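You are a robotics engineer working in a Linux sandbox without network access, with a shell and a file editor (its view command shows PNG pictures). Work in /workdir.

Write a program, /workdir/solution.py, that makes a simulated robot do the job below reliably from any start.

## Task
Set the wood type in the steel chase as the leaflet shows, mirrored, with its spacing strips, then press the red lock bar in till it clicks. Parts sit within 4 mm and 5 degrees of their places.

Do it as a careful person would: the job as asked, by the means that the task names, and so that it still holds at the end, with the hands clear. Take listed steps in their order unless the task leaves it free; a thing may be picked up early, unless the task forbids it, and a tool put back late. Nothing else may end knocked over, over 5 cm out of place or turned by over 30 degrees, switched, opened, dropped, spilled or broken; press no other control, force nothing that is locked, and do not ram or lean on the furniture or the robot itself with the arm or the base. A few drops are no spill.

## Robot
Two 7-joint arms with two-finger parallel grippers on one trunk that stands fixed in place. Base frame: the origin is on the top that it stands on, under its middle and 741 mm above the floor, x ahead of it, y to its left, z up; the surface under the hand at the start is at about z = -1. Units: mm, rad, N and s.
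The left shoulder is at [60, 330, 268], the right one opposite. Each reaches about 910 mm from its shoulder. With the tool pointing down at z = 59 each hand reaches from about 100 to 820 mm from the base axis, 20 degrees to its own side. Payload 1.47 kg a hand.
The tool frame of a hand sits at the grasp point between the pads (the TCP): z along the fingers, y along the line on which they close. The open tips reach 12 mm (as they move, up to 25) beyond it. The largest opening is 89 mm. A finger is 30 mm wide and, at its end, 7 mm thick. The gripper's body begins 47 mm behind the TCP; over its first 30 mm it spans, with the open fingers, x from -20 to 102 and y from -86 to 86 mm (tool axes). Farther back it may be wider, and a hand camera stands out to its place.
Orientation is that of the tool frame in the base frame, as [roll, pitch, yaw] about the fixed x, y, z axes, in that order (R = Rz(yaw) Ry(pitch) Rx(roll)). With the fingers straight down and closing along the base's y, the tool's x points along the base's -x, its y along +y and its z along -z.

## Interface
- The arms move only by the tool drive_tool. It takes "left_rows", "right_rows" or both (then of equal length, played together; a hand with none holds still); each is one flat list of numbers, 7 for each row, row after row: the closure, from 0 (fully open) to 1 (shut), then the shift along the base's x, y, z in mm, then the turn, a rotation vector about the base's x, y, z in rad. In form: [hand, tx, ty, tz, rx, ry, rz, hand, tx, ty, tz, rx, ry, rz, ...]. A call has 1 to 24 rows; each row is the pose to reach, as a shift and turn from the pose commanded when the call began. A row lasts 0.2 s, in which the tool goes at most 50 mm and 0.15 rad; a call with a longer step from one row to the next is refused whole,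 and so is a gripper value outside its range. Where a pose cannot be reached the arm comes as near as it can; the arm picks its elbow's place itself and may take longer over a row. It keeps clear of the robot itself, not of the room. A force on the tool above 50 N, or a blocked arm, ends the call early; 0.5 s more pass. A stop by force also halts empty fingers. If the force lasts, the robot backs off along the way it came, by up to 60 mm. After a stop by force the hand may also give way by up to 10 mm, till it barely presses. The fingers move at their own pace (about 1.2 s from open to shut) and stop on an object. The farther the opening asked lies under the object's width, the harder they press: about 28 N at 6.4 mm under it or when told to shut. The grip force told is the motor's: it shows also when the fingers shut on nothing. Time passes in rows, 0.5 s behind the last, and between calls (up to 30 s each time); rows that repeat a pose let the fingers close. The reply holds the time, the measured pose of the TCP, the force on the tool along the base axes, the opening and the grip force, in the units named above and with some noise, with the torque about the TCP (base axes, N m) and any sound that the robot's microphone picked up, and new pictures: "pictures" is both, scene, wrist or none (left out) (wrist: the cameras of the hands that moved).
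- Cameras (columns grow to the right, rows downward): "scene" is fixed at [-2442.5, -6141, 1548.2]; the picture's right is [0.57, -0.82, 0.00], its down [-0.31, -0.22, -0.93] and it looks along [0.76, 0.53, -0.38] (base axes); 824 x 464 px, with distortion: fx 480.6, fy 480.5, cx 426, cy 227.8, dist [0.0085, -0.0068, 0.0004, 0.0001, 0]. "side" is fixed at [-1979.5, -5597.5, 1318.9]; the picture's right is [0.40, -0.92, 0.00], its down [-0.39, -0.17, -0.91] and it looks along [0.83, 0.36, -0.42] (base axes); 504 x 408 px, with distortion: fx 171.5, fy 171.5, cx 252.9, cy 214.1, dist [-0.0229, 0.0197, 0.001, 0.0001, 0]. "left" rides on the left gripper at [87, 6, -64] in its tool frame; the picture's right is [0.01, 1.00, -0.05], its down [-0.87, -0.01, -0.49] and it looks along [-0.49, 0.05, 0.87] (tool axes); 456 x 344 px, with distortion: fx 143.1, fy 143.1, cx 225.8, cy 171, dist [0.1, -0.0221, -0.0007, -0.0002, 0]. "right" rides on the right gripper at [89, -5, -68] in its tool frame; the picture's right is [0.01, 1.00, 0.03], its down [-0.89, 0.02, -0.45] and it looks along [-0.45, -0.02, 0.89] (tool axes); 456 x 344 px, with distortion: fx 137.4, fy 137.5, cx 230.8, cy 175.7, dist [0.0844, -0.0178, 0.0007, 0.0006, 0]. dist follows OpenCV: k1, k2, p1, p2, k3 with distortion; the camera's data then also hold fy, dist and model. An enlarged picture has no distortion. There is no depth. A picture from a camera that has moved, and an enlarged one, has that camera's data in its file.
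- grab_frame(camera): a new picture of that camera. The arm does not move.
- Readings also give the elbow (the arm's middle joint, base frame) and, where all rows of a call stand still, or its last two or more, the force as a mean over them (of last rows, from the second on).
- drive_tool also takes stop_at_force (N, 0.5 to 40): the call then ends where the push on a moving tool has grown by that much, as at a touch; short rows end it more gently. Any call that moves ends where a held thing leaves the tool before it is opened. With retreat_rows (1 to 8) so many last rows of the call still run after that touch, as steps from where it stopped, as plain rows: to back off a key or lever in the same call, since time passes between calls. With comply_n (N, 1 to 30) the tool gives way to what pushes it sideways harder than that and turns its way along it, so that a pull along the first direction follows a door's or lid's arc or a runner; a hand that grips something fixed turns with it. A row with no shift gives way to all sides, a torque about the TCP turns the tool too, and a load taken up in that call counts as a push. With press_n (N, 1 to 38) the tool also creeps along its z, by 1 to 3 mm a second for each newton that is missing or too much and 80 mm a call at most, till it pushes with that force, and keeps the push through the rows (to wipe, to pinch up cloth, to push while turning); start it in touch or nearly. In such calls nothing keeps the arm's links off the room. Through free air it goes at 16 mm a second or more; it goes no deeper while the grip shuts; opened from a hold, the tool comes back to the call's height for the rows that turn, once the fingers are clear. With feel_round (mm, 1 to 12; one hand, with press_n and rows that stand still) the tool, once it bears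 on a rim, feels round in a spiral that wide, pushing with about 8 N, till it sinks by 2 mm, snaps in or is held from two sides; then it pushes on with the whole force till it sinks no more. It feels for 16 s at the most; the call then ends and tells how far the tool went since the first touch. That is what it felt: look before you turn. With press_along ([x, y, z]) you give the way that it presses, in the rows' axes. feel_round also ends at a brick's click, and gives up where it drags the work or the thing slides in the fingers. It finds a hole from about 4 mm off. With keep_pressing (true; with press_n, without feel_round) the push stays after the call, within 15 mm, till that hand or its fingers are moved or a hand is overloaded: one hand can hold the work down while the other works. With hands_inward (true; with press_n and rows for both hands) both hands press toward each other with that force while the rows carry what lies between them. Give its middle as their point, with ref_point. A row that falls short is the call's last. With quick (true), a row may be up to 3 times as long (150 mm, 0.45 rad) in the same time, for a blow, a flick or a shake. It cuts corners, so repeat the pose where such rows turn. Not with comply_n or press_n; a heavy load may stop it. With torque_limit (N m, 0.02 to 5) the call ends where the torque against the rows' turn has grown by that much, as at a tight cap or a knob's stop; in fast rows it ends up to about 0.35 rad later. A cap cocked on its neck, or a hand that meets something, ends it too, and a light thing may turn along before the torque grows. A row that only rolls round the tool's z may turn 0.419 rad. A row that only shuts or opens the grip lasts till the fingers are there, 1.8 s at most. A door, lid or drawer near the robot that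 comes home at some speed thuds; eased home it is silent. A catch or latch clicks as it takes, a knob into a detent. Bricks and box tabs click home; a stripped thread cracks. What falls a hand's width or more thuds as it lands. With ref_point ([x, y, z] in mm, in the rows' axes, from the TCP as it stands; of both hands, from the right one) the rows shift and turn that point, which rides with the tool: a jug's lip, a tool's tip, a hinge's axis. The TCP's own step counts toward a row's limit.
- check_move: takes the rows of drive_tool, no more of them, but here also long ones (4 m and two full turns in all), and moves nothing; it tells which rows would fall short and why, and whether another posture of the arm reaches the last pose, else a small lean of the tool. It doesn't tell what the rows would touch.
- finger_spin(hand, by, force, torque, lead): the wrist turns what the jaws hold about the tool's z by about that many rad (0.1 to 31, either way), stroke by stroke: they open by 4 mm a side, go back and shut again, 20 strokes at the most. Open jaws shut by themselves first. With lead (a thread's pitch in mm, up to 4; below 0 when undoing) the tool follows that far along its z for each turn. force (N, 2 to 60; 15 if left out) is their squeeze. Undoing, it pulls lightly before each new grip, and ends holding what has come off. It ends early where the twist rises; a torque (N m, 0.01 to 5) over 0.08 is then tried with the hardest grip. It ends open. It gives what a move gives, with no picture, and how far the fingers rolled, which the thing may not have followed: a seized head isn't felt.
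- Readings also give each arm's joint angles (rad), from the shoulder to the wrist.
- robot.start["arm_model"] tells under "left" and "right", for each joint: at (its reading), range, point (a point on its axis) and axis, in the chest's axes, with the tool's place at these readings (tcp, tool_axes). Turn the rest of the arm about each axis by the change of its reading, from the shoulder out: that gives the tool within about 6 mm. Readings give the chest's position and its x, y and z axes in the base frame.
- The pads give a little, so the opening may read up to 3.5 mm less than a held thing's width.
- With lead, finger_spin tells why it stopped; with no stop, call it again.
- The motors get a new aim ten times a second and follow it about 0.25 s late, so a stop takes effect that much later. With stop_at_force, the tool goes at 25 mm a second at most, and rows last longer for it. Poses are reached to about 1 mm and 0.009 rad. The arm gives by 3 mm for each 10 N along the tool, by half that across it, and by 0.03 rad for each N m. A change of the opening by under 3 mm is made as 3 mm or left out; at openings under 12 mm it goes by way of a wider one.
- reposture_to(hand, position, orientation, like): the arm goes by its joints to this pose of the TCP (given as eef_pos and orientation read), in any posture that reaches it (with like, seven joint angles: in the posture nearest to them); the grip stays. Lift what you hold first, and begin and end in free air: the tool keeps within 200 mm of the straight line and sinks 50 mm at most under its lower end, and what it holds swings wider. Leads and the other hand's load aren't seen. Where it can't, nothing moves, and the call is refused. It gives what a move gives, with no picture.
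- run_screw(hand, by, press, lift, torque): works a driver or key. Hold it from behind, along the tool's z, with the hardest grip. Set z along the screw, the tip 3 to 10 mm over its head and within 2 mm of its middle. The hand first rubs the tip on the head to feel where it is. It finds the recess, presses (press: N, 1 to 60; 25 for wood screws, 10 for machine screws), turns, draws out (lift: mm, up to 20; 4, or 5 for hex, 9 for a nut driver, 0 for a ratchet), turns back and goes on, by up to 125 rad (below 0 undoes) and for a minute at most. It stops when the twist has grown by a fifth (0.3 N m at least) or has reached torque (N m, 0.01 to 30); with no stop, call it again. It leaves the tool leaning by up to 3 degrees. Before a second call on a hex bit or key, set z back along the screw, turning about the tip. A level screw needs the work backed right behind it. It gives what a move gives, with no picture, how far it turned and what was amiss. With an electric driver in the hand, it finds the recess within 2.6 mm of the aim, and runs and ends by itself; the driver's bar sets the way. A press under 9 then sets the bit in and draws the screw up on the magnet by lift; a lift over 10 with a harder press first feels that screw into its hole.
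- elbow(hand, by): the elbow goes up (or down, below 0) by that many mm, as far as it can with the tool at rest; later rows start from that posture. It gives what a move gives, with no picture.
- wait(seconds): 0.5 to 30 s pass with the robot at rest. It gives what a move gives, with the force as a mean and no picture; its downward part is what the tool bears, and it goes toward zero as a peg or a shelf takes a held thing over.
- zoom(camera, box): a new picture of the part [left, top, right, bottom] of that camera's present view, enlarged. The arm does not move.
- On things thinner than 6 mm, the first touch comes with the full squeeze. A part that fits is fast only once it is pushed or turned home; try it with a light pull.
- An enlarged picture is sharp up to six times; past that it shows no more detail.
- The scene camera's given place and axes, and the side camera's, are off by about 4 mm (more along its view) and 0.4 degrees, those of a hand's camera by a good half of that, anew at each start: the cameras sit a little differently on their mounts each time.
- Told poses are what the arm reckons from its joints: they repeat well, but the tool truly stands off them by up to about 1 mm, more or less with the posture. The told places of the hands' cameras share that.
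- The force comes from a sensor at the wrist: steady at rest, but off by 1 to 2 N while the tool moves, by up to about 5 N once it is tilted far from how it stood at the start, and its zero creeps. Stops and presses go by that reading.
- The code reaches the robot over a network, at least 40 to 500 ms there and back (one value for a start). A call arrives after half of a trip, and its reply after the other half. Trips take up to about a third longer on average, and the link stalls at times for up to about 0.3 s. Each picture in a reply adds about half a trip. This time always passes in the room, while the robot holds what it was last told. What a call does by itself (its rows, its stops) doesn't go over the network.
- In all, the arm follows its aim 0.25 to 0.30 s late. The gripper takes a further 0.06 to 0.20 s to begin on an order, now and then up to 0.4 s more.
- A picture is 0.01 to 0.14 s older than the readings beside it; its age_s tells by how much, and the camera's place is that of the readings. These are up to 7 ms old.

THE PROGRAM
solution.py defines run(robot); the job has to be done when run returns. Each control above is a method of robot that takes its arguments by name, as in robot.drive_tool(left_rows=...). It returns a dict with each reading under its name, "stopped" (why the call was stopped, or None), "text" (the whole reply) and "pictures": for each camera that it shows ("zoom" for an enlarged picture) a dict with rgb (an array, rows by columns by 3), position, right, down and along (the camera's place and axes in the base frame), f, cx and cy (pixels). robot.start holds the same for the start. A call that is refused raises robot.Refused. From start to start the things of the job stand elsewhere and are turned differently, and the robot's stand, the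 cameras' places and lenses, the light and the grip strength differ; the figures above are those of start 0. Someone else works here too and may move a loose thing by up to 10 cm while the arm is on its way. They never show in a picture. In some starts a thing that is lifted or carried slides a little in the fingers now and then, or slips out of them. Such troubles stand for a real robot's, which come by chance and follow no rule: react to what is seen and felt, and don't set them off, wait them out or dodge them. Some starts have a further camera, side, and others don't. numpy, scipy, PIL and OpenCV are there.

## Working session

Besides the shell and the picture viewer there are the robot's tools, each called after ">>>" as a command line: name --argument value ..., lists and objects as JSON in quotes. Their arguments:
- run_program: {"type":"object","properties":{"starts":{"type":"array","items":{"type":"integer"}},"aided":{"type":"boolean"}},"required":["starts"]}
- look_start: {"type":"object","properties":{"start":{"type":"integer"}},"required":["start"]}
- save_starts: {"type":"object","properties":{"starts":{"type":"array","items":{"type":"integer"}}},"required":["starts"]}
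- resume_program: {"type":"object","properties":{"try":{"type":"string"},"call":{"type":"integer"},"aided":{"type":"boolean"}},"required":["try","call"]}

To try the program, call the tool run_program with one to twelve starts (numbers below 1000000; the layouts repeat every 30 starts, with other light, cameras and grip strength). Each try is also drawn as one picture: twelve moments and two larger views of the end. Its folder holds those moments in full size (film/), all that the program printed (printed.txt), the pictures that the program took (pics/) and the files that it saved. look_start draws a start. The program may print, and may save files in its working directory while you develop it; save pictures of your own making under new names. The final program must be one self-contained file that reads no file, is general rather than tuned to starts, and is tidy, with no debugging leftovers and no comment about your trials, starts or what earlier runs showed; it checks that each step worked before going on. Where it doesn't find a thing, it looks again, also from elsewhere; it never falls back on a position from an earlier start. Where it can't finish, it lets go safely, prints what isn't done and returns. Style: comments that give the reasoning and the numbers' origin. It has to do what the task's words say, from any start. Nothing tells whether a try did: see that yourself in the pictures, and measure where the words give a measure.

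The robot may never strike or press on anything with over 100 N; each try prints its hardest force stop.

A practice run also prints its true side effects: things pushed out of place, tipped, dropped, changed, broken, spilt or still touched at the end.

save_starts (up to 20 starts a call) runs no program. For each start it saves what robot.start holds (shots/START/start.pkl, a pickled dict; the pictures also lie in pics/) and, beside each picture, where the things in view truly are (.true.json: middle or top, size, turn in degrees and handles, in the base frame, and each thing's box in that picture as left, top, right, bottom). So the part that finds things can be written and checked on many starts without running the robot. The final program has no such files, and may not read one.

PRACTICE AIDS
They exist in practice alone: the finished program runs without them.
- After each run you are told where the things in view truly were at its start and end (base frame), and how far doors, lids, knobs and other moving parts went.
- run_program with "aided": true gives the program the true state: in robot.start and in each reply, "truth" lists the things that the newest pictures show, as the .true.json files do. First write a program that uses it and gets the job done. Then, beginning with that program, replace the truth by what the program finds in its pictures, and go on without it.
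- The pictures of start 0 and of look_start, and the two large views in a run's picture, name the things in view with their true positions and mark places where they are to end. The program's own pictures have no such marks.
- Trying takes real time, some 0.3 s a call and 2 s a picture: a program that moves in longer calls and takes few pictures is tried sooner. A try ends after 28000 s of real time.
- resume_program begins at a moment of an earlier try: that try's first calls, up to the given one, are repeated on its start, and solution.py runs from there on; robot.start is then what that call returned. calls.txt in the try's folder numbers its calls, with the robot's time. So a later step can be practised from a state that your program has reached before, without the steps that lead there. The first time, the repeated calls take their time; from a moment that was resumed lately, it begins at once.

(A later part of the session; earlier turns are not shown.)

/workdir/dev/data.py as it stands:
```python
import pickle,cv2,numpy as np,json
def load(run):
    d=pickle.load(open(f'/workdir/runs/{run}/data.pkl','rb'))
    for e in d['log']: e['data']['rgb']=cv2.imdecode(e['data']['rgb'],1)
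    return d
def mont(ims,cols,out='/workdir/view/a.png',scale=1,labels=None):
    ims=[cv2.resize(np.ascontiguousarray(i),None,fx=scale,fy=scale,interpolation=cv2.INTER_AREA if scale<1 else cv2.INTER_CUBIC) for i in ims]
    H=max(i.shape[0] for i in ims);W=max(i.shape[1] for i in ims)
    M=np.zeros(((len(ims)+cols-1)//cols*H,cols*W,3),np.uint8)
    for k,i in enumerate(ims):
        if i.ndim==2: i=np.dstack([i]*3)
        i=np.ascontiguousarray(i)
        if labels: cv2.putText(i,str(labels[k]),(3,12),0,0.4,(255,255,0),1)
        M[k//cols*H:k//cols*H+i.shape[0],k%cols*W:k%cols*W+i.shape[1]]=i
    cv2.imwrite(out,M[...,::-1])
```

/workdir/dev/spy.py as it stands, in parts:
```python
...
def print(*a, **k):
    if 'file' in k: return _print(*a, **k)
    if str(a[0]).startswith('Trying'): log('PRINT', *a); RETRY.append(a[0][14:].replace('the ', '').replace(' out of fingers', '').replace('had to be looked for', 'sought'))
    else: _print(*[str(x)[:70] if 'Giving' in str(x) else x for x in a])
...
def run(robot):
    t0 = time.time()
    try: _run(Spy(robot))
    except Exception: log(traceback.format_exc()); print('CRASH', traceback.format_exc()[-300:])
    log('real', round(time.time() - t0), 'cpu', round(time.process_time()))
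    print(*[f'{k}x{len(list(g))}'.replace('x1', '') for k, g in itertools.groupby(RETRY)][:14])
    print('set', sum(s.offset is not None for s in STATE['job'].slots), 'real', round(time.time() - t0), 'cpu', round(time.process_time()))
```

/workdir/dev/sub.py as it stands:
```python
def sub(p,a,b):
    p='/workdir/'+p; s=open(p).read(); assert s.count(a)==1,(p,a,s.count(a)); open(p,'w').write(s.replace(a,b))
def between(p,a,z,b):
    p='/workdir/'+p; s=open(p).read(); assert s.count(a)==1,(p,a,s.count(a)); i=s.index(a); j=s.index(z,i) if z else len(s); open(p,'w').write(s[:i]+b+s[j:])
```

```bash
cd /workdir && cat src/10_geometry.py src/20_things.py src/40_arm.py
```

```text
import itertools
from contextlib import suppress
from functools import partial

import cv2
import numpy as np
from scipy.spatial.transform import Rotation


class Trouble(Exception):
    """A step did not work; the caller looks again and tries anew."""


class GiveUp(Exception):
    """The job cannot be finished."""


# --------------------------------------------------------------------------------------
# Poses are 4 x 4 matrices; lengths are in mm, angles in rad.
# --------------------------------------------------------------------------------------

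def pose(x=0.0, y=0.0, z=0.0, rx=0.0, ry=0.0, rz=0.0):
    """The pose with this origin and this rotation vector."""
    matrix = np.eye(4)
    matrix[:3, :3] = cv2.Rodrigues(np.array([rx, ry, rz], float))[0]
    matrix[:3, 3] = x, y, z
    return matrix


def apply(matrix, points):
    return np.asarray(points, float) @ matrix[:3, :3].T + matrix[:3, 3]


def rotvec(matrix):
    return Rotation.from_matrix(matrix[..., :3, :3]).as_rotvec()


def yaw_of(matrix):
    return np.arctan2(matrix[1, 0], matrix[0, 0])


def lean_of(matrix):
    """The angle between a pose's z axis and straight up."""
    return np.arccos(np.clip(matrix[2, 2], -1, 1))


def apart(a, b):
    """The level distance between two poses."""
    return np.hypot(*(a[:2, 3] - b[:2, 3]))


def angle_between(a, b):
    return norm(rotvec(inv(a) @ b))


def wrap(angle):
    return (angle + np.pi) % (2 * np.pi) - np.pi


inv = np.linalg.inv
norm = np.linalg.norm
UP = np.array([0.0, 0.0, 1.0])
DOWN = pose(rx=np.pi)  # the tool with its fingers down and its camera toward +x


def raised(matrix, height):
    return pose(z=height) @ matrix


def box(frame, low, high, rounding=0.0):
    """A solid between two corners given in frame, as (pose of its middle, half sizes,
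    radius of its upright edges)."""
    low, high = np.array(low, float), np.array(high, float)
    return frame @ pose(*(low + high) / 2), np.abs(high - low) / 2, rounding


def drum(frame, radius, height):
    return box(frame, (-radius, -radius, -10), (radius, radius, height), radius)


def box_distance(points, solid):
    """The distance of points from a box; below zero inside it."""
    frame, half, rounding = solid
    x, y, z = np.moveaxis(np.abs(apply(inv(frame), points)) - half + [rounding, rounding, 0], -1, 0)

    def corner(a, b):
        return np.hypot(np.maximum(a, 0), np.maximum(b, 0)) + np.minimum(np.maximum(a, b), 0)

    return corner(corner(x, y) - rounding, z)


def hidden(eye, points, solids):
    """Which points have one of the boxes between them and the eye."""
    result = np.zeros(len(points), bool)
    for frame, half, _ in solids:
        start = apply(inv(frame), eye)
        ray = apply(inv(frame), points) - start + 1e-9
        a, b = (-half - start) / ray, (half - start) / ray
        enter, leave = np.minimum(a, b).max(1), np.maximum(a, b).min(1)
        result |= (enter < leave) & (leave > 0) & (enter < 1 - 2.0 / norm(ray, axis=1))
    return result



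# --------------------------------------------------------------------------------------
# The things. Sizes and outlines were measured in enlarged pictures. A thing's frame has
# its origin in the middle of its foot, with x to the right and y up as the leaflet's
# view "from above" shows it.
# --------------------------------------------------------------------------------------

# Weights of red, green and blue that are high inside an outline. The coloured ones add
# up to zero, so that shadows on the grey table make no edges. GREY is lighter or darker.
WOOD, NAVY, GREEN, RED = (1, 0, -1), (-1, 0, 1), (-1, 1, 0), (1, -1, 0)
BLACK, WHITE, GREY = (-1, 0, 0), (0.3, 0.4, 0.3), (1 / 3,) * 3

# The corners of the mirrored letter faces, as x y pairs; a hole follows after a bar.
FACES = {
    "A": (40, "-4.3 18.5 -17.3 -18.5 -10.1 -18.5 -6.8 -9 6.7 -9 10 -18.5 17.2 -18.5 4.2 18.5"
              "| 0 12 5 -3.3 -5 -3.3"),
    "C": (28, "0 18.4 -5.5 17.1 -9.2 13.3 -11 8.6 -7 6.7 -4.5 10.9 -.5 12.6 3.6 10.8 6.2 4.5 6.2 -4.5 3.6 -10.8 "
              "-.5 -12.6 -4.5 -10.9 -7 -6.1 -11 -8.3 -9.2 -13.3 -5.5 -17.1 0 -18.4 5.2 -16.8 9.2 -11.8 "
              "11.2 -4 11.2 4 9.2 11.8 5.2 16.8"),
    "E": (24, "-8.8 18.5 -8.8 12.4 4.5 12.4 4.5 3 -7.8 3 -7.8 -2.8 4.5 -2.8 4.5 -12.4 -9.4 -12.4 -9.4 -18.5 "
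              "9.4 -18.5 9.4 18.5"),
    "K": (34, "-13.2 18.5 -.4 2.8 -14.3 -18.5 -6.9 -18.5 4.2 -1.6 8.1 -5.8 8.1 -18.5 14.4 -18.5 14.4 18.5 "
              "8.1 18.5 8.1 2 -6 18.5"),
    "R": (32, "-2.5 18.5 -7.3 17 -10.8 13 -11.9 8 -10.6 1.5 -5.9 -3.2 -13.4 -18.5 -6.8 -18.5 .2 -4.4 7.4 -4.4 "
              "7.4 -18.5 13.4 -18.5 13.4 18.5 | 7.4 12.5 7.4 1.4 -1.8 1.4 -4.8 3.4 -5.9 7 -4.8 10.7 -1.6 12.5"),
    "T": (26, "-10.5 18.5 -10.5 12.4 -2.5 12.4 -2.5 -18.5 2.5 -18.5 2.5 12.4 10.5 12.4 10.5 18.5"),
    "U": (30, "-12.5 18.5 -12.5 -6 -11 -12 -7.2 -16.4 -2.5 -18.4 2.5 -18.4 7.2 -16.4 11 -12 12.5 -6 12.5 18.5 "
              "6.5 18.5 6.4 -6 4.6 -10.6 1.7 -12.4 -1.7 -12.4 -4.6 -10.6 -6.4 -6 -6.5 18.5"),
    "W": (44, "-19.3 18.5 -11.9 -18.5 -5.1 -18.5 0 8.5 5.1 -18.5 11.9 -18.5 19.3 18.5 13.4 18.5 8.4 -9.5 "
              "3.1 18.5 -3.1 18.5 -8.4 -9.5 -13.4 18.5"),
    "Y": (36, "-15.2 18.5 -3.5 -3.4 -3.5 -18.5 3.5 -18.5 3.5 -3.4 15.2 18.5 8.3 18.5 0 3 -8.3 18.5"),
}


def rectangle(x0, y0, x1, y1):
    return np.array([(x0, y0), (x1, y0), (x1, y1), (x0, y1)], float)


def ring(count, radius):
    angles = np.arange(count) * 2 * np.pi / count
    return np.c_[np.cos(angles), np.sin(angles)] * radius


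# An outline is a list of points on edges. Each edge parts two faces, of which the first
# looks outward; feature numbers tell the sides of a body from what is on top of it (0).
OUTLINE = np.dtype([("point", float, 3), ("along", float, 3), ("faces", float, (2, 3)),
                    ("tint", float, 3), ("feature", int)])


def shape(corners, foot, top, tint, features=0):
    """The outline of a raised or painted shape that lies to the left of its sides."""
    corners = np.pad(np.array(corners, float), ((0, 0), (0, 3 - len(corners[0]))))
    rows = []
    for a, b, (low, feature, _) in zip(corners, np.roll(corners, -1, 0), np.broadcast(foot, features, corners[:, 0])):
        length = norm(b - a)
        along = (b - a) / length
        for point in np.linspace(a, b, 2 + max(1, round(min(length / 2, 8 + length / 8))))[1:-1]:
            rows += [(point + z * UP, along, (np.cross(along, UP), side * UP), tint, feature)
                     for z, side in ((top, 1), (low, -1))]
    return np.array(rows, OUTLINE)


def body(width, depth, height, tint, foot=0.0):
    """The outline of a block, with its upright edges."""
    corners = rectangle(-width / 2, -depth / 2, width / 2, depth / 2)
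    uprights = [((x, y, z), UP, ((np.sign(x), 0, 0), (0, np.sign(y), 0)), tint, 5)
                for x, y in corners for z in np.arange(4, height - 1, 2.5)]
    return np.r_[shape(corners, foot, height, tint, (1, 2, 3, 4)), np.array(uprights, OUTLINE)]


def moved(outline, where):
    outline = outline.copy()
    outline["point"] = apply(where, outline["point"])
    for field in ("along", "faces"):
        outline[field] = outline[field] @ where[:3, :3].T
    return outline


def silhouette(outline, eye):
    """The part of an outline that shows from an eye, given in the same frame: the edges
    with just one face toward it, unless they are seen too much from their end or side."""
    view = eye - outline["point"]
    view /= norm(view, axis=1, keepdims=True)
    facing = np.einsum("nij,nj->ni", outline["faces"], view) > 0
    from_above = (np.cross(outline["faces"][:, 0], outline["along"]) * view).sum(1) > 0.3
    return outline[(facing[:, 0] != facing[:, 1]) & (np.abs((outline["along"] * view).sum(1)) < 0.9)
                   & ((outline["feature"] > 0) | from_above)]


class Kind:
    """A sort of thing. It looks the same after a turn by period. It is searched for by its
    key, the level top edges of its first shape, which is about twice grain wide."""

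    def __init__(self, name, size, period, grain, first, *others):
        self.name, self.size, self.period, self.grain = name, np.array(size, float), period, grain
        self.first, self.outline = first, np.concatenate([first, *others])
        self.key = first[(first["faces"][:, 1, 2] > 0) & (first["point"][:, 2] == first["point"][0, 2])]
        self.key_middle = pose(*self.key["point"][:, :2].mean(0), first["point"][:2, 2].mean())
        self.middle = pose(z=size[2] / 2)


def make_kinds():
    # Type is 42 deep, with a body 21 high and a face that stands 2 higher.
    for name, (width, face) in FACES.items():
        face = np.concatenate([shape(np.array(text.split(), float).reshape(-1, 2), 21, 23, NAVY)
                               for text in face.split("|")])
        yield Kind(name, (width, 42, 23), 2 * np.pi, 2, face, body(width, 42, 21, WOOD))
    star = ring(16, np.tile([[1], [0.46]], (8, 1))) * [13.5, 17.5]
    yield Kind("star", (32, 42, 23), np.pi, 2, shape(star, 21, 23, RED), body(32, 42, 21, GREY))
    yield Kind("green strip", (149, 20, 12), np.pi, 7, body(149, 20, 12, GREEN))
    yield Kind("brown strip", (158, 20, 12), np.pi, 7, body(158, 20, 12, WOOD))
    # The lock bar's long lower edges are chamfered, and its handle stands off the middle.
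    yield Kind("lock bar", (158, 24, 21), 2 * np.pi, 7, body(158, 24, 12, RED, (2.8, 0, 2.8, 0)),
               shape(rectangle(-20, -9, 20, 1), 12, 21, BLACK))
    # The dark steel has faint edges; the red band on the bed and the red label are sharp.
    yield Kind("chase", (212, 182, 16), 2 * np.pi, 5,
               shape(rectangle(-66, -71.5, 86, -53.5), 4.2, 4.2, RED, (1, 2, 3, 4)),
               shape(rectangle(-15.2, -87.7, 35.2, -77.3), 16.2, 16.2, RED))
    # What stands about: an A3 sheet that leans back, tins with a white disc, a pad of paper.
    sheet = [(-210, -96, 0), (210, -96, 0), (210, 56, 265), (-210, 56, 265)]
    yield Kind("leaflet", (420, 193, 265), 2 * np.pi, 7, shape(sheet, 0, 0, WHITE, 1))
    yield Kind("tin", (82, 82, 60), 0.1, 4, shape(ring(24, 32.3), 60, 60, WHITE))
    yield Kind("proof pad", (210, 148, 12), np.pi, 7, body(210, 148, 12, WHITE))


KINDS = {kind.name: kind for kind in make_kinds()}
TYPE = [*FACES, "star"]
BYSTANDERS = ["leaflet", "tin", "tin", "proof pad", "A", "T"]
BED, RIM = 4.0, 16.0  # the heights of the chase's bed and walls; it is 180 x 150 inside


class Thing:
    """Something on the table. where is None for as long as it has to be looked for."""

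    def __init__(self, name):
        self.name, self.kind = name, KINDS[name]
        self.where = None
        self.confirmed = False  # a search has just found it where a single view had not

    def is_confirmed(self):
        """A confirmation counts once."""
        confirmed, self.confirmed = self.confirmed, False
        return confirmed

    def corners(self, margin=0.0):
        half = self.kind.size / 2
        return np.array(list(itertools.product((-1, 1), repeat=3))) * (half + [margin, margin, 0]) + [0, 0, half[2]]

    def solids(self):
        x, y, z = self.kind.size / [2, 2, 1]
        if self.name == "chase":
            return [box(self.where, (-x, -y, 0), (x, y, BED)),
                    *(box(self.where, (s * 90, -y, 0), (s * x, y, RIM)) for s in (-1, 1)),
                    *(box(self.where, (-x, s * 75, 0), (x, s * y, RIM)) for s in (-1, 1))]
        if self.name == "leaflet":  # the foot, and the sheet with the struts behind it
            return [box(self.where, (-x, -y, 0), (x, y, 4)),
                    box(self.where @ pose(y=-y, rx=-0.52), (-x, 0, 0), (x, 70, 306))]
        if self.name == "lock bar":
            return [box(self.where, (-x, -y, 0), (x, y, 12)), box(self.where, (-20, -10, 0), (20, 2, z))]
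        if self.name in TYPE:  # the body; the thin face hides next to nothing
            z -= 2
        return [box(self.where, (-x, -y, 0), (x, y, z), x if self.name == "tin" else 0)]

    def balls(self):
        """The lower edges of a part as balls (x, y, z, radius), for keeping it clear."""
        x, y, _ = self.kind.size / 2 - 4
        return np.array([(along, s * y, 4, 4) for along in np.linspace(-x, x, int(x / 9) + 2) for s in (-1, 1)])


class Slot:
    """A place in the chase, with all parts pushed to its left and top walls. That leaves
    2 mm of play at the end of each row and behind the lock bar."""

    def __init__(self, name, x, y, turn=0.0, ends_row=False):
        self.name, self.seat, self.ends_row = name, pose(x, y, BED, rz=turn), ends_row
        self.part = None  # the part that is meant for it
        self.offset = None  # its pose, seen from the seat, once it is set
        self.catches = 0  # how often the part has caught on its way in


def leaflet_steps():
    """The slots in the leaflet's order: CURRY and WEEK with a star, read from the right."""
    yield Slot("green strip", -80, 0, np.pi / 2)
    for top, row in ((75, "Y R R U C"), (13, "star K E E W")):
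        yield Slot("brown strip", 10, top - 10)
        left = -70
        for name in row.split():
            width = KINDS[name].size[0]
            yield Slot(name, left + width / 2, top - 41, ends_row=name == row[-1])
            left += width
    yield Slot("lock bar", 10, -61)

# --------------------------------------------------------------------------------------
# The arms
# --------------------------------------------------------------------------------------

# From robot.start["arm_model"] with all readings turned back to zero: the joints turn
# about z, y, z, y, z, y, z, and these are the steps from each joint to the next.
LINKS = np.array([[0, 0, 0], [0, 0, 0], [52.5, 0, 293], [-77.5, 0, 342.5], [0, 0, 0],
                  [-76, 0, 97], [0, 0, 149.8]])
JOINT_MARGIN = np.array([0.3, 0.3, 0.3, 0.04, 0.3, 0.3, 0.13])  # at a limit the elbow drops
JOINT_COMFORT = np.array([0.4, 0.2, 0.4, 0.15, 0.4, 0.15, 0.5])  # to spare for corrections
FULL_GAP = 89.0
PAD_HALF = 15.0
GIVE = 0.3  # mm that the arm gives along the tool for each N
# Steps per row of 0.2 s. A stop comes 0.3 s late, so speed sets how hard a touch is.
DESCENT = 2.4  # where nothing should be in the way
FEELING = 0.5  # where a touch is expected


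def tip_reach(gap):
    """How far the fingertips stand beyond the TCP: they swing on 55 mm links, from
    12 mm when open to 25 mm."""
    return np.sqrt(55.0 ** 2 - (gap / 2 - 9.0) ** 2) - 30.0


def hand_boxes(tool, gap):
    """Pads, finger backs, knuckles and body (measured with the other hand's camera)."""
    tip, y = tip_reach(gap), gap / 2
    solids = [box(tool, (-27, -52, -160), (27, 52, -42))]
    for s in (-1, 1):
        solids += [box(tool, (-16, s * (y - 0.5), tip - 42), (16, s * (y + 7), tip + 1)),
                   box(tool, (-10, s * y, tip - 42), (10, s * (y + 13), tip - 6)),
                   box(tool, (-15, s * (y - 8), -50), (15, s * (y + 25), tip - 38)),
                   box(tool, (-9, s * y, -70), (9, s * (y + 48), tip - 50))]
    return solids


def hand_balls(gap):
    """The hand as balls (x, y, z, radius) in the tool frame, for keeping it clear."""
    tip, y = tip_reach(gap), gap / 2
    balls = [(91, 0, -87, 24), (55, 0, -115, 15), (-42, 0, -96, 22), (-42, 0, -117, 22),
             (0, 0, -165, 40), (0, 0, -210, 40), (0, 0, -255, 42)]
    for s in (-1, 1):
        balls += [(0, s * 25, -72, 32), (0, s * 14, -120, 38), (0, s * (y + 34), tip - 74, 15),
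                  (0, s * (y + 20), tip - 58, 12), (0, s * (y + 7), tip - 44, 12)]
        balls += [(x, s * (y + 3), tip - z, 3.2) for x in (-12, -4, 4, 12) for z in (3.2, 18, 34)]
        balls += [(x, s * (y + 9), tip - z, 3.2) for x in (-6, 6) for z in (10, 22)]
    return np.array(balls, float)


class Arm:
    """One arm: its readings, kinematics, camera and plain moves."""

    def __init__(self, robot, name):
        self.robot, self.name = robot, name
        start = robot.start
        model = start["arm_model"][name]
        self.shoulder = np.add(model["point"][0], start["chest position"])
        self.side = np.sign(self.shoulder[1])
        self.sense = np.ones(7)  # one arm counts its z joints the other way round
        self.sense[::2] = np.sign(model["axis"][0][2])
        self.low = np.array(model["range"])[:, 0] + JOINT_MARGIN
        self.high = np.array(model["range"])[:, 1] - JOINT_MARGIN
        self.low[[3, 5]] = 0.7, 0.2  # the elbow is straight at 0.4 rad and the wrist at 0
        self.held = None  # the part in the fingers
        self.hold = None  # its pose in the tool frame
        self.clicked = False  # whether a catch was heard while this arm worked
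        self.mishaps = []  # tool poses that were refused or met something
        self.read(start)
        self.aim = self.tool  # the commanded pose, from which drive_tool's rows count
        self.closure = 0.0
        self.lens = start["pictures"][name]
        self.mount = inv(self.tool) @ camera_pose(self.lens)
        self.mount_error = np.eye(4)
        self.table = 0.0  # the table's height as this arm reckons it

    def read(self, reply):
        self.tool = pose(*reply[self.name + "_eef_pos"])
        self.tool[:3, :3] = Rotation.from_euler("xyz", reply[self.name + "_orientation"]).as_matrix()
        self.joints = np.array(reply[self.name + "_joint angles"]) * self.sense
        self.gap = reply[self.name + "_finger_gap"]
        self.squeeze = reply[self.name + "_finger_force"]
        self.force = np.array(reply[self.name + "_ft_force"])
        self.clicked |= any(sound in str(reply.get("heard")) for sound in ("snap", "click"))
        if self.held and (self.gap < FULL_GAP * (1 - self.closure) + 3 or "left the tool" in str(reply["stopped"])):
            part, self.held, self.aim = self.held, None, self.tool
            part.where = None
            raise Trouble(f"the {part.name} slipped out of the fingers")
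        return reply

    # Kinematics, for many postures at once.

    def chain(self, joints):
        """The tool poses, and the origins and axes of the seven links."""
        turn, origin = np.eye(3), np.tile(self.shoulder, (len(joints), 1))
        origins, turns = [], []
        for i, link in enumerate(LINKS):
            turn = turn @ Rotation.from_rotvec(joints[:, [i]] * np.eye(3)[2 - i % 2]).as_matrix()
            origins.append(origin)
            turns.append(turn)
            origin = origin + turn @ link
        tools = np.tile(np.eye(4), (len(joints), 1, 1))
        tools[:, :3, :3], tools[:, :3, 3] = turn * [-1, -1, 1], origin
        return tools, origins, turns

    def solve(self, tools):
        """Elbow-up postures for tool poses, and which of the poses they reach."""
        tools = np.array(tools).reshape(-1, 4, 4)
        wrist = tools[:, :3, 3] - tools[:, :3, 2] * LINKS[5:, 2].sum() - self.shoulder
        joints = np.tile([0, 0.1, 0, 2.2, 0, 0.85, 0], (len(tools), 1))
        joints[:, 0] = np.arctan2(wrist[:, 1], wrist[:, 0])
        joints[:, 6] = wrap(joints[:, 0] - np.arctan2(tools[:, 1, 0], tools[:, 0, 0]))
        free = np.array([1, 1, 0, 1, 1, 1, 1])  # the third joint at zero keeps the elbow up
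        for _ in range(16):
            now, origins, turns = self.chain(joints)
            miss = np.hstack([(tools - now)[:, :3, 3] / 300, rotvec(tools @ inv(now))])
            if np.abs(miss).max() < 1e-4:
                break
            axes = [turns[i][:, :, 2 - i % 2] for i in range(7)]
            jacobian = free * np.stack([np.hstack([np.cross(a, now[:, :3, 3] - o) / 300, a])
                                        for a, o in zip(axes, origins)], 2)
            across = jacobian.transpose(0, 2, 1)
            step = (across @ np.linalg.solve(jacobian @ across + 1e-5 * np.eye(6), miss[..., None]))[..., 0]
            joints += step / np.maximum(1, np.abs(step).max(1, keepdims=True) / 0.4)
        joints[:, 6] = wrap(joints[:, 6])
        return joints, (np.abs(miss).max(1) < 1e-3) & (self.ease(joints) > 0)

    def ease(self, joints):
        """How far postures are from the nearest joint limit, as a share of what is comfortable."""
        return (np.minimum(joints - self.low, self.high - joints) / JOINT_COMFORT).min(1)

    def balls(self, joints, in_hand):
        """The arm in these postures, with balls that ride on the tool, as centres and radii.
        The first five are the shoulder and upper arm, the next five the forearm."""
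        tools, origins, turns = self.chain(joints)
        links = [(0, 0, 0, 0, 55), (0, 0, -80, 0, 52), (1, 0, -80, 70, 48), (1, 0, -40, 140, 55),
                 (2, 10, 0, 210, 55), (3, 0, 0, 0, 85), (3, -50, 0, 90, 80), (3, -77, 0, 180, 50),
                 (3, -77, 0, 260, 60), (4, 0, 0, 0, 65)]
        centres = np.stack([origins[i] + turns[i] @ at for i, *at, _ in links], 1)
        riders = in_hand[:, :3] @ tools[:, :3, :3].transpose(0, 2, 1) + tools[:, None, :3, 3]
        return np.hstack([centres, riders]), np.r_[[link[-1] for link in links], in_hand[:, 3]]

    def polar(self, tool):
        """A pose as (bearing, radius, height, spin, lean about two axes) round the shoulder.
        Straight lines in these numbers go round the arm's own foot and never take the
        last joint through its stop."""
        x, y = tool[:2, 3] - self.shoulder[:2]
        bearing = np.arctan2(y, x)
        local = pose(rz=-bearing) @ tool
        axis = np.cross([0, 0, -1], local[:3, 2])
        lean = axis / (norm(axis) + 1e-12) * lean_of(local @ DOWN)
        spin = yaw_of(pose(0, 0, 0, *-lean) @ local)
        last_joint = self.solve(tool)[0][0, 6]
        spin = wrap(spin + last_joint) - last_joint
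        return np.array([bearing, np.hypot(x, y), tool[2, 3], spin, lean[0], lean[1]])

    def from_polar(self, bearing, radius, height, spin=0.0, lean_x=0.0, lean_y=0.0):
        return (pose(*self.shoulder[:2], rz=bearing) @ pose(radius, 0, height, lean_x, lean_y)
                @ pose(rz=spin) @ DOWN)

    def stations(self, corners):
        """Poses along straight lines between polar poses, so close together that a move by
        the joints from one to the next keeps near those lines."""
        tools = []
        for a, b in zip(corners, corners[1:]):
            change = np.abs(b - a) / [1.1, 170, 200, 7, 0.5, 0.5]
            count = int(np.ceil(change.max() - 0.02))
            tools += [self.from_polar(*(a + (b - a) * (i + 1) / count)) for i in range(count)]
        return [*tools[:-1], self.from_polar(*corners[-1])]

    # Moves.

    def drive(self, *goals, step=25.0, **options):
        """Go through poses in straight lines, step mm to a row. Returns the last reply;
        after a stop the remaining rows are left out."""
        tools, last = [], self.aim
        for goal in goals:
            shift, turn = goal[:3, 3] - last[:3, 3], rotvec(goal @ inv(last))
            count = int(max(norm(shift) / step, norm(turn) / min(0.14, step / 80))) + 1
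            for share in np.arange(1, count + 1) / count:
                tools.append(pose(0, 0, 0, *turn * share) @ last)
                tools[-1][:3, 3] = last[:3, 3] + shift * share
            last = goal
        while tools:
            rows = []
            for tool in tools[:24]:
                turn = rotvec(tool @ inv(self.aim))
                if norm(turn) > 2.9:  # a rotation vector flips over at half a turn
                    break
                rows.append([self.closure, *(tool[:3, 3] - self.aim[:3, 3]), *turn])
            reply = self.read(self.robot.drive_tool(**{self.name + "_rows": np.ravel(rows).tolist()}, **options))
            self.aim, tools = tools[len(rows) - 1], tools[len(rows):]
            miss = inv(self.aim) @ self.tool
            if reply["stopped"]:
                self.aim = self.tool
                break
            if "press_n" in options:
                self.aim = raised(self.tool, -GIVE * self.force[2])
            elif norm(miss[:3, 3]) > 8 + GIVE * norm(self.force) or norm(rotvec(miss)) > 0.05:
                self.mishaps += [self.aim] * 4
                self.aim = self.tool
                raise Trouble(f"the {self.name} arm fell short of a pose")
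        return reply

    def reposture(self, tool):
        """Go by the joints to a pose, in the elbow-up posture; long rows let the elbow drift."""
        joints = self.solve(tool)[0][0]
        reply = self.read(self.robot.reposture_to(
            hand=self.name, position=tool[:3, 3].tolist(), like=(joints * self.sense).tolist(),
            orientation=Rotation.from_matrix(tool[:3, :3]).as_euler("xyz").tolist()))
        self.aim = self.tool if reply["stopped"] else tool
        if reply["stopped"]:
            raise Trouble(f"the {self.name} arm was stopped: {reply['stopped']}")

    def set_gap(self, gap):
        closure = float(np.clip(1 - gap / FULL_GAP, 0, 1))
        if abs(closure - self.closure) > 0.01:
            self.closure = closure
            self.drive(self.aim, self.aim)

    def zoom(self, low, high):
        """An enlarged picture of the view between two corners, given as x / z and y / z in
        the camera's axes."""
        lens = self.lens
        height, width = lens["rgb"].shape[:2]
        corners = np.clip([low, high], -1.7, 1.7)
        square = np.minimum((corners ** 2).sum(1, keepdims=True), 3)
        corners = corners * (1 + lens["dist"][0] * square + lens["dist"][1] * square ** 2)
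        corners = corners * lens["f"] + [lens["cx"], lens["cy"]]
        size = np.array([width, height])
        half = np.clip((corners[1] - corners[0]) / 2, size / 12, size / 2)  # sharp up to six times
        middle = np.clip(corners.mean(0), half, size - half)
        reply = self.robot.zoom(camera=self.name, box=np.r_[middle - half, middle + half].tolist())
        return reply["pictures"]["zoom"]

    def look_at(self, points):
        """An enlarged picture that holds these points."""
        seen = apply(inv(self.tool @ self.mount), points)
        seen = seen[:, :2] / np.maximum(seen[:, 2:], 10)
        return Picture([self.zoom(seen.min(0), seen.max(0))], self)
```

```bash
cd /workdir && cat src/30_vision.py; cat dev/lg dev/base.py dev/show.py
```

```text
# --------------------------------------------------------------------------------------
# Pictures, and fitting a thing's outlines to them
# --------------------------------------------------------------------------------------

def camera_pose(data):
    matrix = pose(*data["position"])
    axes = np.array([data["right"], data["down"], data["along"]]).T
    matrix[:3, :3] = Rotation.from_matrix(axes).as_matrix()
    return matrix


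class Picture:
    """Enlarged tiles taken from one place, joined and white-balanced."""

    def __init__(self, tiles, arm):
        self.arm = arm
        self.told = camera_pose(tiles[-1])
        self.hand = hand_boxes(self.told @ inv(arm.mount), arm.gap)
        self.f = max(tile["f"] for tile in tiles)
        centres = [np.array([tile["cx"], tile["cy"]]) * self.f / tile["f"] for tile in tiles]
        self.centre = np.max(centres, 0)
        size = np.max([np.array(tile["rgb"].shape[1::-1]) * self.f / tile["f"] - centre
                       for tile, centre in zip(tiles, centres)], 0) + self.centre
        size = tuple(np.round(size).astype(int).tolist())
        self.rgb = np.full((size[1], size[0], 3), np.nan, np.float32)
        for tile, centre in zip(tiles, centres):
            warp = np.c_[np.eye(2) * self.f / tile["f"], self.centre - centre]
            rgb = cv2.warpAffine(tile["rgb"].astype(np.float32), warp, size, borderValue=(np.nan,) * 3)
            new, old = np.isfinite(rgb[..., 0]), np.isfinite(self.rgb[..., 0])
            if (new & old).sum() > 100:  # each tile has an exposure of its own
                rgb *= (self.rgb[new & old].mean(0) + 1) / (rgb[new & old].mean(0) + 1)
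            self.rgb[new] = rgb[new]
        # Table, chase, paper and robot are all grey, and they fill most of any picture.
        pixels = self.rgb[::4, ::4].reshape(-1, 3) + 1
        grey = pixels[(pixels.max(1) < 1.45 * pixels.min(1)) & (pixels.min(1) > 30) & (pixels.max(1) < 250)]
        if len(grey) > 100:
            self.rgb /= np.median(grey / grey.mean(1, keepdims=True), 0)
        light = self.rgb.mean(2)
        self.light = cv2.blur(np.nan_to_num(light), (61, 61)) / (cv2.blur(np.float32(light >= 0), (61, 61)) + 1e-6)

    @property
    def camera(self):
        return self.told @ self.arm.mount_error

    def project(self, points):
        """Pixels of points, and the pixels that a millimetre takes there."""
        seen = apply(inv(self.camera), points)
        scale = self.f / np.maximum(seen[..., 2], 1.0)
        return seen[..., :2] * scale[..., None] + self.centre, scale

    def visible(self, outline, where, blockers):
        eye = self.camera[:3, 3]
        outline = silhouette(outline, apply(inv(where), eye))
        return outline[~hidden(eye, apply(where, outline["point"]), [*blockers, *self.hand])]

    def trace(self, outline, where):
        """An outline's pixels and scales, and its directions along and outward."""
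        pixels, scale = self.project(apply(where, outline["point"]))
        along, outward = (self.project(apply(where, outline["point"] + 0.3 * way))[0] - pixels
                          for way in (outline["along"], outline["faces"][:, 0]))
        along /= norm(along, axis=1, keepdims=True) + 1e-9
        across = along[:, ::-1] * [1, -1]
        return pixels, scale, along, across * np.sign((outward * across).sum(1, keepdims=True))

    def sample(self, pixels, image=None):
        """Colours at a grid of pixels; not a number outside the picture."""
        image = self.rgb if image is None else image
        if not pixels.size:
            return np.zeros(pixels.shape[:2] + image.shape[2:])
        pixels = np.clip(pixels, -9, 9000).astype(np.float32)
        return cv2.remap(image, pixels, None, cv2.INTER_LINEAR, borderValue=(np.nan,) * 3)

    def tinted(self, tint):
        """How much more of a tint there is at each pixel than in the grey around."""
        return np.clip((self.rgb @ np.float32(tint) - self.light * float(sum(tint))) / (self.light + 15), -0.5, 0.5)


class Edges:
    """Where a picture shows the outline of a thing that lies near a guessed pose."""

    def __init__(self, picture, outline, where, reach, glare):
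        self.picture = picture
        pixels, scale, along, across = picture.trace(outline, where)
        spacing = np.maximum(reach * scale, 2.5) / 8
        line = pixels[:, None] + (np.arange(-12, 13) * spacing[:, None])[..., None] * across[:, None]
        width = (np.maximum(0.5 * scale, 0.7)[:, None] * along)[:, None]
        rgb = np.mean([picture.sample(line + k * width) for k in (-1, -0.5, 0, 0.5, 1)], 0)
        seen = np.isfinite(rgb).all((1, 2))
        rgb = np.nan_to_num(rgb / (rgb.mean((1, 2), keepdims=True) + 15))
        change = (rgb[:, :-4] + rgb[:, 1:-3] - rgb[:, 3:-1] - rgb[:, 4:]) / 2
        # Where a top may glare white, a change of brightness counts a little as well.
        grey = np.where((outline["tint"] == GREY).all(1, keepdims=True), 1, 0.3 * glare)
        fall = np.maximum((change * outline["tint"][:, None]).sum(2), grey * np.abs(change.mean(2)))
        steps, rows = np.arange(-10, 11), np.arange(len(outline))[:, None]
        peak = 2 + np.argmax((fall * (1 - (steps / 12) ** 2))[:, 2:-2], 1)[:, None]
        weight = np.maximum(fall - 0.5 * fall[rows, peak], 0)
        hill = np.cumsum(weight == 0, 1)
        weight *= hill == hill[rows, peak]
        offset = weight @ steps / (weight.sum(1) + 1e-9) * spacing
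        # Samples closer than the blur see only a part of an edge's contrast.
        strong = fall[rows, peak][:, 0] > 0.07 * np.minimum(spacing, 1)

        found = seen & strong
        self.features, self.counts = outline["feature"][found], np.bincount(outline["feature"][seen], minlength=6)
        self.points, self.scale, self.across = outline["point"][found], scale[found], across[found]
        self.marks = (pixels + offset[:, None] * across)[found]

    def misses(self, where):
        """How far, in mm, the outline at this pose runs from the edges that were found."""
        pixels = self.picture.project(apply(where, self.points))[0]
        return ((pixels - self.marks) * self.across).sum(1) / self.scale

    def hits(self, where):
        return np.abs(self.misses(where)) < np.maximum(0.6, 0.9 / self.scale)


def adjust(pictures, outline, poses_for, spread, reaches, blockers=(), glare=False):
    """Fit unknowns, each expected within its spread of zero, so that the outline at the
    poses poses_for(unknowns) lies on the edges of the pictures. The search for edges
    narrows through reaches (mm); stray edges are weighted down."""
    spread = np.array(spread, float)
    x = np.zeros(len(spread))
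    outlines = [picture.visible(outline, where, blockers) for picture, where in zip(pictures, poses_for(x))]
    for reach in reaches:
        edges = [Edges(*view, reach, glare) for view in zip(pictures, outlines, poses_for(x * spread))]

        def misses(y):
            return np.concatenate([e.misses(where) for e, where in zip(edges, poses_for(y * spread))])

        base = misses(x)
        slopes = np.array([(misses(x + 0.01 * unit) - base) / 0.01 for unit in np.eye(len(x))]).T
        step = np.zeros(len(x))
        for width in (1, 0.5, 0.3, 0.2):
            weight = 4 / (1 + ((base + slopes @ step) / (width * reach)) ** 2)
            normal = slopes.T * weight
            step = np.linalg.solve(normal @ slopes + np.eye(len(x)), -normal @ base - x)
        x += step
    return x * spread, edges


FLAT = (5, 5, 0, 0, 0, 0.1)  # spreads of shift and turn for a thing that lies on a known level


class Fit:
    """The pose of a thing from pictures. score is the share of its visible outline that
    lies on an edge, weakest the same for the worst of its features, evidence the count of
    hits less misses, and seen the share of its outline that is in the best view."""

    def __init__(self, pictures, outline, guess, spread=FLAT, reaches=(5, 3, 1.5), blockers=(), glare=False):
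        self.change, edges = adjust(pictures, outline, lambda x: [guess @ pose(*x)] * len(pictures),
                                    spread, reaches, blockers, glare)
        self.where = guess @ pose(*self.change)
        hits = sum(np.bincount(e.features[e.hits(self.where)], minlength=6) for e in edges)
        counts = sum(e.counts for e in edges)
        self.evidence = 2 * hits.sum() - counts.sum()
        self.score = hits.sum() / max(counts.sum(), 20)
        self.weakest = (hits / np.maximum(counts, 1))[:5][counts[:5] >= 5].min(initial=self.score)
        self.seen = max(e.counts.sum() for e in edges) / (len(outline) / 2)
        # Wrong letters and wood grain reach a score of about 0.6, or miss a feature.
        self.worth = self.seen * max(self.score - 0.6, 0) / 0.4 * min(1, 0.2 + 2 * self.weakest)



def likely_places(pictures, kind, level, count):
    """Up to count poses at which the pictures, laid out as a map, are most like the key of
    a thing that lies on this level: tinted just inside its outline, and not just outside."""
    key, cell = moved(kind.key, inv(kind.key_middle)), 1.2 + kind.grain / 2.5
    eye = np.mean([picture.camera[:3, 3] for picture in pictures], 0)
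    frame = pose(*eye[:2], level + kind.key_middle[2, 3], rz=yaw_of(pictures[0].camera))
    extent = 1.5 * eye[2] + max(apart(picture.camera, frame) for picture in pictures)
    steps = np.arange(-extent, extent, cell)
    grid = apply(frame, np.stack(np.meshgrid(steps, steps, 0), -1)[:, :, 0])
    maps = np.array([picture.sample(picture.project(grid)[0], picture.tinted(key["tint"][0]))
                     for picture in pictures])
    # What stands above or below the level shifts from view to view, and fades in the sum.
    plan = np.nansum(maps, 0) / np.sqrt(np.maximum(np.isfinite(maps).sum(0), 1))
    plan = cv2.GaussianBlur(np.float32(plan), (0, 0), kind.grain / cell / 2)
    x, y, width, height = cv2.boundingRect(cv2.dilate(np.uint8(np.abs(plan) > 0.2), np.ones((7, 7))))
    if not width:
        return []
    plan, grid = plan[y:y + height, x:x + width], grid[y:y + height, x:x + width]

    radius = norm(key["point"], axis=1).max()
    size = int((radius + kind.grain) / cell) + 1
    turns = np.linspace(0, kind.period, int(kind.period * radius / (2.5 + kind.grain)) + 1, endpoint=False)
    answers = []
    for turn in turns:
        stencil = np.zeros((2 * size + 1,) * 2, np.float32)
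        for sign in (1, -1):
            points = apply(pose(rz=turn), key["point"] - sign * kind.grain * key["faces"][:, 0])
            columns, rows = np.round(points[:, :2] / cell).astype(int).T + size
            np.add.at(stencil, (rows, columns), sign / len(key))
        answers.append(cv2.filter2D(plan, -1, stencil, borderType=cv2.BORDER_CONSTANT))
    answers = np.array(answers)
    best = answers.max(0)
    peaks = sorted(zip(*np.nonzero((best > 0.08) & (best == cv2.dilate(best, np.ones((11, 11)))))),
                   key=lambda peak: -best[peak])
    # A key may not tell which way round its thing is.
    return [[pose(*grid[row, column], rz=turns[answers[:, row, column].argmax()] + yaw_of(frame) + half)
             @ inv(kind.key_middle) for half in np.arange(0, kind.period, np.pi)] for row, column in peaks[:count]]


def likely_poses(pictures, kind, seeds, place, solids):
    """Poses in any attitude at which the pictures are most like a part that has fallen near
    a place, outside the solids. Random poses are varied for as long as that makes their
    outlines more tinted inside and less outside. That finds the body; its 24 ways up
    and the seeds then compete in the same manner."""
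    rng = np.random.default_rng(0)
    outline = moved(kind.outline[::3], inv(kind.middle))
    points, faces = outline["point"], outline["faces"]
    on_body = outline["feature"] > 0
    tints, which = np.unique(outline["tint"], axis=0, return_inverse=True)
    images = [cv2.GaussianBlur(np.dstack([picture.tinted(tint) for tint in tints[[0, -1]]]), (0, 0), 1.5)
              for picture in pictures]
    inner = np.array(list(itertools.product((-1, 0, 1), repeat=3))) * (kind.size / 2 - 4)
    levers = np.sqrt((kind.size ** 2).sum() - kind.size ** 2) / 2

    def placed(poses, local):
        return local @ poses[:, :3, :3].transpose(0, 2, 1) + poses[:, None, :3, 3]

    def rate(poses, depth):
        outward = np.where(on_body[:, None], depth * faces.sum(1), kind.grain * faces[:, 0])
        sides = [placed(poses, points + sign * outward) for sign in (-1, 1)]
        total = 0
        for picture, image in zip(pictures, images):
            eyes = np.einsum("nji,nj->ni", poses[:, :3, :3], picture.camera[:3, 3] - poses[:, :3, 3])
            first, second = (eyes @ faces[:, i].T > (faces[:, i] * points).sum(1) for i in (0, 1))
            shows = (first != second) & (on_body | (eyes[:, 2:] > points[:, 2]))
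            inside, outside = (picture.sample(picture.project(side)[0], image) for side in sides)
            step = np.nan_to_num(inside - outside)[:, np.arange(len(points)), which.ravel()]
            total += (np.where((outline["tint"] == GREY).all(1), np.abs(step), step) * shows).mean(1)
        inside = placed(poses, inner)
        sunk = np.min([box_distance(inside, solid) for solid in solids], 0) < 0
        return total / len(pictures) - 0.2 * sunk.mean(1)

    def shaken(poses, shift, turn):
        changes = np.tile(np.eye(4), (len(poses), 1, 1))
        changes[:, :3, :3] = Rotation.from_rotvec(rng.normal(size=(len(poses), 3)) * turn).as_matrix()
        changes[:, :3, 3] = rng.normal(size=(len(poses), 3)) * shift
        return poses @ changes

    def best(poses, depth, count):
        rates = np.concatenate([rate(some, depth) for some in np.array_split(poses, len(poses) // 1000 + 1)])
        return poses[np.argsort(-rates)[:count]]

    def climb(poses, scatters):
        for scatter in scatters:
            sizes = np.tile(np.linspace(0, scatter, 30), len(poses))[:, None]
            trials = shaken(poses.repeat(30, 0), sizes, sizes / levers)
            poses = trials[rate(trials, 1 + scatter / 2).reshape(-1, 30).argmax(1) + 30 * np.arange(len(poses))]
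        return poses

    poses = shaken(np.tile(raised(place, 22), (12000, 1, 1)), (55, 55, 8), (0, 0, 9))
    poses = shaken(shaken(poses, 0, (0, (25 / levers[1]) ** 2, 0)), 0, (9, 0, 0))  # long parts don't stand on end
    poses = best(climb(best(poses, 7, 40), (10, 10, 8, 6, 5, 4, 3)), 2, 2)
    ways = [found @ pose(0, 0, 0, *way) for found in poses for way in Rotation.create_group("O").as_rotvec()]
    poses = climb(np.array(ways + [seed @ kind.middle for seed in seeds]), (5, 5, 4, 4, 3, 3, 2, 2, 1))
    return list(best(poses, 1.5, 8) @ inv(kind.middle))


def sightings(pictures, kind, level):
    """Where things of a kind are seen, as (evidence, pose). Views that agree add up;
    a look-alike that isn't on the table seems to be elsewhere in each."""
    fits, reaches = [], (2 * kind.grain, kind.grain, 2, 1.5)
    too_large = kind.size[0] > 300  # for one view
    for group in [pictures] if too_large else [[picture] for picture in pictures]:
        for ways, picture in itertools.product(likely_places(group, kind, level, 10 if too_large else 4), group):
            fits.append(max((Fit([picture], kind.outline, way, (5, 5, 2, 0, 0, 0.1), reaches) for way in ways),
                            key=lambda fit: fit.worth))
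    return [(fit.worth + sum(other.worth for other in fits if apart(fit.where, other.where) < 18), fit.where)
            for fit in fits if fit.worth > 0]
#!/bin/bash
# lg run [from [to]] : compact log
awk -v a=${2:-0} -v b=${3:-99999} '{n=substr($0,2,4)+0; if ($0 ~ /^\[/ && n>=a && n<=b) print}' /workdir/runs/$1/log.txt | sed 's/stops so far.*//' | grep -v 'off aim' | grep -v '\. repos.*gap [0-9.]* *$' | sed 's/  */ /g; s/\[ /[/g' | cut -c1-${W:-200}
import sys,glob,types
sys.path.insert(0,'/workdir/dev')
from data import *
for f in sorted(glob.glob('/workdir/src/*.py')): exec(compile(open(f).read(),f,'exec'))
np.set_printoptions(suppress=True,precision=2,linewidth=200)
def arms_for(run):
    s=int(run.split('start')[1]); f=f'/workdir/runs/{run}/start.pkl'; st=pickle.load(open(f if glob.glob(f) else f'/workdir/shots/{s}/start.pkl','rb'))
    r=types.SimpleNamespace(start=st)
    return {n:Arm(r,n) for n in('left','right')}
def tpose(t): return pose(t['centre'][0],t['centre'][1],t['foot_top_z'][0],rz=np.radians(t['yaw']))
def draw(pic,outline,where,scale=1,im=None,blockers=(),reach=1.5):
    if im is None: im=cv2.resize(np.clip(np.nan_to_num(pic.rgb)*1.3,0,255).astype(np.uint8),None,fx=scale,fy=scale,interpolation=cv2.INTER_CUBIC)
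    e=Edges(pic,pic.visible(outline,where,blockers),where,reach,True)
    for p in pic.project(apply(where,silhouette(outline,apply(inv(where),pic.camera[:3,3]))['point']))[0]:
        if np.abs(p).max()<5000: cv2.circle(im,tuple(np.round((p+.5)*scale-.5).astype(int).tolist()),1,(255,0,255),-1)
    for p,h in zip(e.marks,e.hits(where)): cv2.circle(im,tuple(np.round((p+.5)*scale-.5).astype(int).tolist()),1,(0,255,0) if h else (255,255,0),-1)
    return im
def survey_pics(run):
    d=load(run);A=arms_for(run)
    L=[e for e in d['log'] if e['tag']=='survey']
    return [Picture([a['data'],b['data']],A[a['arm']]) for a,b in zip(L[::2],L[1::2])],d['truth'],A
def u8(rgb,g=1.3): return np.clip(np.nan_to_num(rgb)*g,0,255).astype(np.uint8)
def kname(t):
    n=t['name']
    if 'letter' in n: return n[-1].upper()
    for k,v in(('star','star'),('green','green strip'),('brown','brown strip'),('lock','lock bar'),('chase','chase'),('leaflet','leaflet'),('tin','tin'),('proof','proof pad')):
        if k in n: return v
def kpose(t): return tpose(t)@pose(rz=np.pi/2*(kname(t)=='green strip'))
def layout(s):
    T={}
    for f in glob.glob(f'/workdir/shots/{s}/pics/*.true.json'):
        j=json.load(open(f))
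        for t in (j if isinstance(j,list) else j.get('things',[])):
            if 'centre' in t and kname(t): T[t['name'],tuple(t['centre'])]=t
    return list(T.values())
def tile(run,n):
    p=f'/workdir/runs/{run}/pics/{n:03d}_zoom' if isinstance(n,int) else n[:-5]
    d=json.load(open(p+'.json')); d['rgb']=cv2.imread(p+'.png')[...,::-1].copy(); return d
def tiles_of(run): return sorted(glob.glob(f'/workdir/runs/{run}/pics/*_zoom.json'))
def run_survey(run):
    A=arms_for(run); F=tiles_of(run)[:28]
    return [Picture([tile(run,a),tile(run,b)],A['left' if i<7 else 'right']) for i,(a,b) in enumerate(zip(F[::2],F[1::2]))],A
def call_tile(run,n):
    """the zoom picture of spy call number n"""
    L=[l for l in open(f'/workdir/runs/{run}/log.txt') if l[0]=='[']
    other={int(l[1:].split()[0]) for l in L if ' . ' in l[:22] or 'REFUSED' in l}
    k=sum(1 for i in range(1,n) if i not in other)
    return tile(run,sorted(tiles_of(run),key=lambda f:int(f.split('/')[-1].split('_')[0]))[k])
import re
def nums(s): return [float(x) for x in re.findall(r'-?\d+\.?\d*',s)]
def logged_pic(run,n):
    A=arms_for(run);last={};arm=None
    for l in open(f'/workdir/runs/{run}/log.txt'):
        if l[0]!='[' or int(l[1:].split()[0])>=n: break
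        b=l[11:].split()
        if b[0]=='CAL': v=nums(l[11:]); A[b[1]].mount_error=pose(*v[1:4],*np.array(v[4:7])/1000)
        if b[0]=='.': arm=A['left' if b[2]=='l' else 'right']; arm.gap=float(b[b.index('gap')+1])
        if b[0]=='sight': v=nums(l[l.index('[',11):]); last[l[11:l.index('[',11)].strip()[8:]]=pose(*v[:3],*np.array(v[3:6])/1000)
    return Picture([call_tile(run,n)],arm),last
def job_at(run,n):
    """the job's state and pictures at the look_round that ended with call n"""
    d=pickle.load(open(f'/workdir/runs/{run}/round{n}.pkl','rb')); s=int(run.split('start')[1])
    f=f'/workdir/runs/{run}/start.pkl'
    st=pickle.load(open(f if glob.glob(f) else f'/workdir/shots/{s}/start.pkl','rb'))
    J=Job(types.SimpleNamespace(start=st)); a=J.arms[d['arm']=='right']; J.busy=a
    for b in J.arms:
        b.table=d['table']; b.tool=b.aim=b.from_polar(b.side*1.9,380,ALOFT,b.side*np.pi/2); b.joints=b.solve(b.tool)[0][0]
    a.mount_error=d['error']; a.gap=d['gap']
    for t,w in zip(J.things,d['wheres']): t.where=w
    for x,(i,o) in zip(J.slots,d['slots']): x.part=None if i is None else J.things[i]; x.offset=o
    L=[l for l in open(f'/workdir/runs/{run}/log.txt') if l[0]=='[']
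    other={int(l[1:].split()[0]) for l in L if ' . ' in l[:22] or 'REFUSED' in l}
    Z=[i for i in range(1,n+1) if i not in other][-2*d['count']:]
    pics=[Picture([call_tile(run,i),call_tile(run,j)],a) for i,j in zip(Z[::2],Z[1::2])]
    return J,pics,d
def showfit(J,pic,thing,f,scale=1): return draw(pic,J.outline_of(thing,f.where),f.where,scale,blockers=J.blockers(thing))
def why(J,arm,joints,in_hand,but=()):
    centres, radii = arm.balls(joints, in_hand); other=J.arms[arm is J.arms[0]]
    oc,orr=other.balls(other.joints[None], hand_balls(other.gap)[:7]); out=[]
    d=norm(centres[:,:,None]-oc[:,None],axis=-1)-radii[:,None]-orr; out.append((d.min()/30,'other',np.unravel_index(d.argmin(),d.shape)))
    d=norm(centres[:,10:,None]-centres[:,None,:5],axis=-1)-radii[10:,None]-radii[:5]; out.append((d.min()/15,'self',np.unravel_index(d.argmin(),d.shape)))
    ob=[(s,15,f'foot{i}') for i,s in enumerate(J.feet())]+[(drum(pose(*other.shoulder[:2]),62,360),45,'column')]+[(s,30 if t.kind.size[2]>40 else 8,t.name) for t in J.lying(*but) for s in t.solids()]
    for s,c,n in ob:
        d=box_distance(centres[:,5:],s)-radii[5:]; i=np.unravel_index(d.argmin(),d.shape); out.append((d.min()/c,n,(i[0],i[1]+5)))
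    return [(round(float(a),2),b,tuple(map(int,c))) for a,b,c in sorted(out,key=lambda o:o[0])[:3]]
def empty_job(chase,s=21):
    J=Job(types.SimpleNamespace(start=pickle.load(open(f'/workdir/shots/{s}/start.pkl','rb')))); J.chase.where=chase; J.busy=J.arms[0]
    for b in J.arms:
        b.table=chase[2,3]; b.tool=b.aim=b.from_polar(b.side*1.9,380,ALOFT,b.side*np.pi/2); b.joints=b.solve(b.tool)[0][0]
    return J
from base import *
ims=[];lab=[]
for a in sys.argv[1:]:
    if 'start' in a: run=a
    else: ims.append(u8(call_tile(run,int(a))['rgb'],1.4)); lab.append(run[4:]+' '+a)
mont(ims,min(3,len(ims)),labels=lab)
```

```bash
cd /workdir && python3 - <<'E'
import sys; sys.path.insert(0,'dev')
from sub import *
sub('dev/spy.py',"    print(*[f'{k}x","    print('R:', *[f'{k}x")
E
grep -n "slipped" runs/019_start0/log.txt | head; grep -c . runs/019_start0/log.txt
```

```text
201:[200   388]  TROUBLE set_in the U slipped out of the fingers
202:[200   388] PRINT Trying again: the U slipped out of the fingers.
219:[216   420]  TROUBLE pick the U slipped out of the fingers
220:[216   420] PRINT Trying again: the U slipped out of the fingers.
283:[265   505]  TROUBLE set_aside the C slipped out of the fingers
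284:[265   505] PRINT Trying again: the C slipped out of the fingers.
577
```

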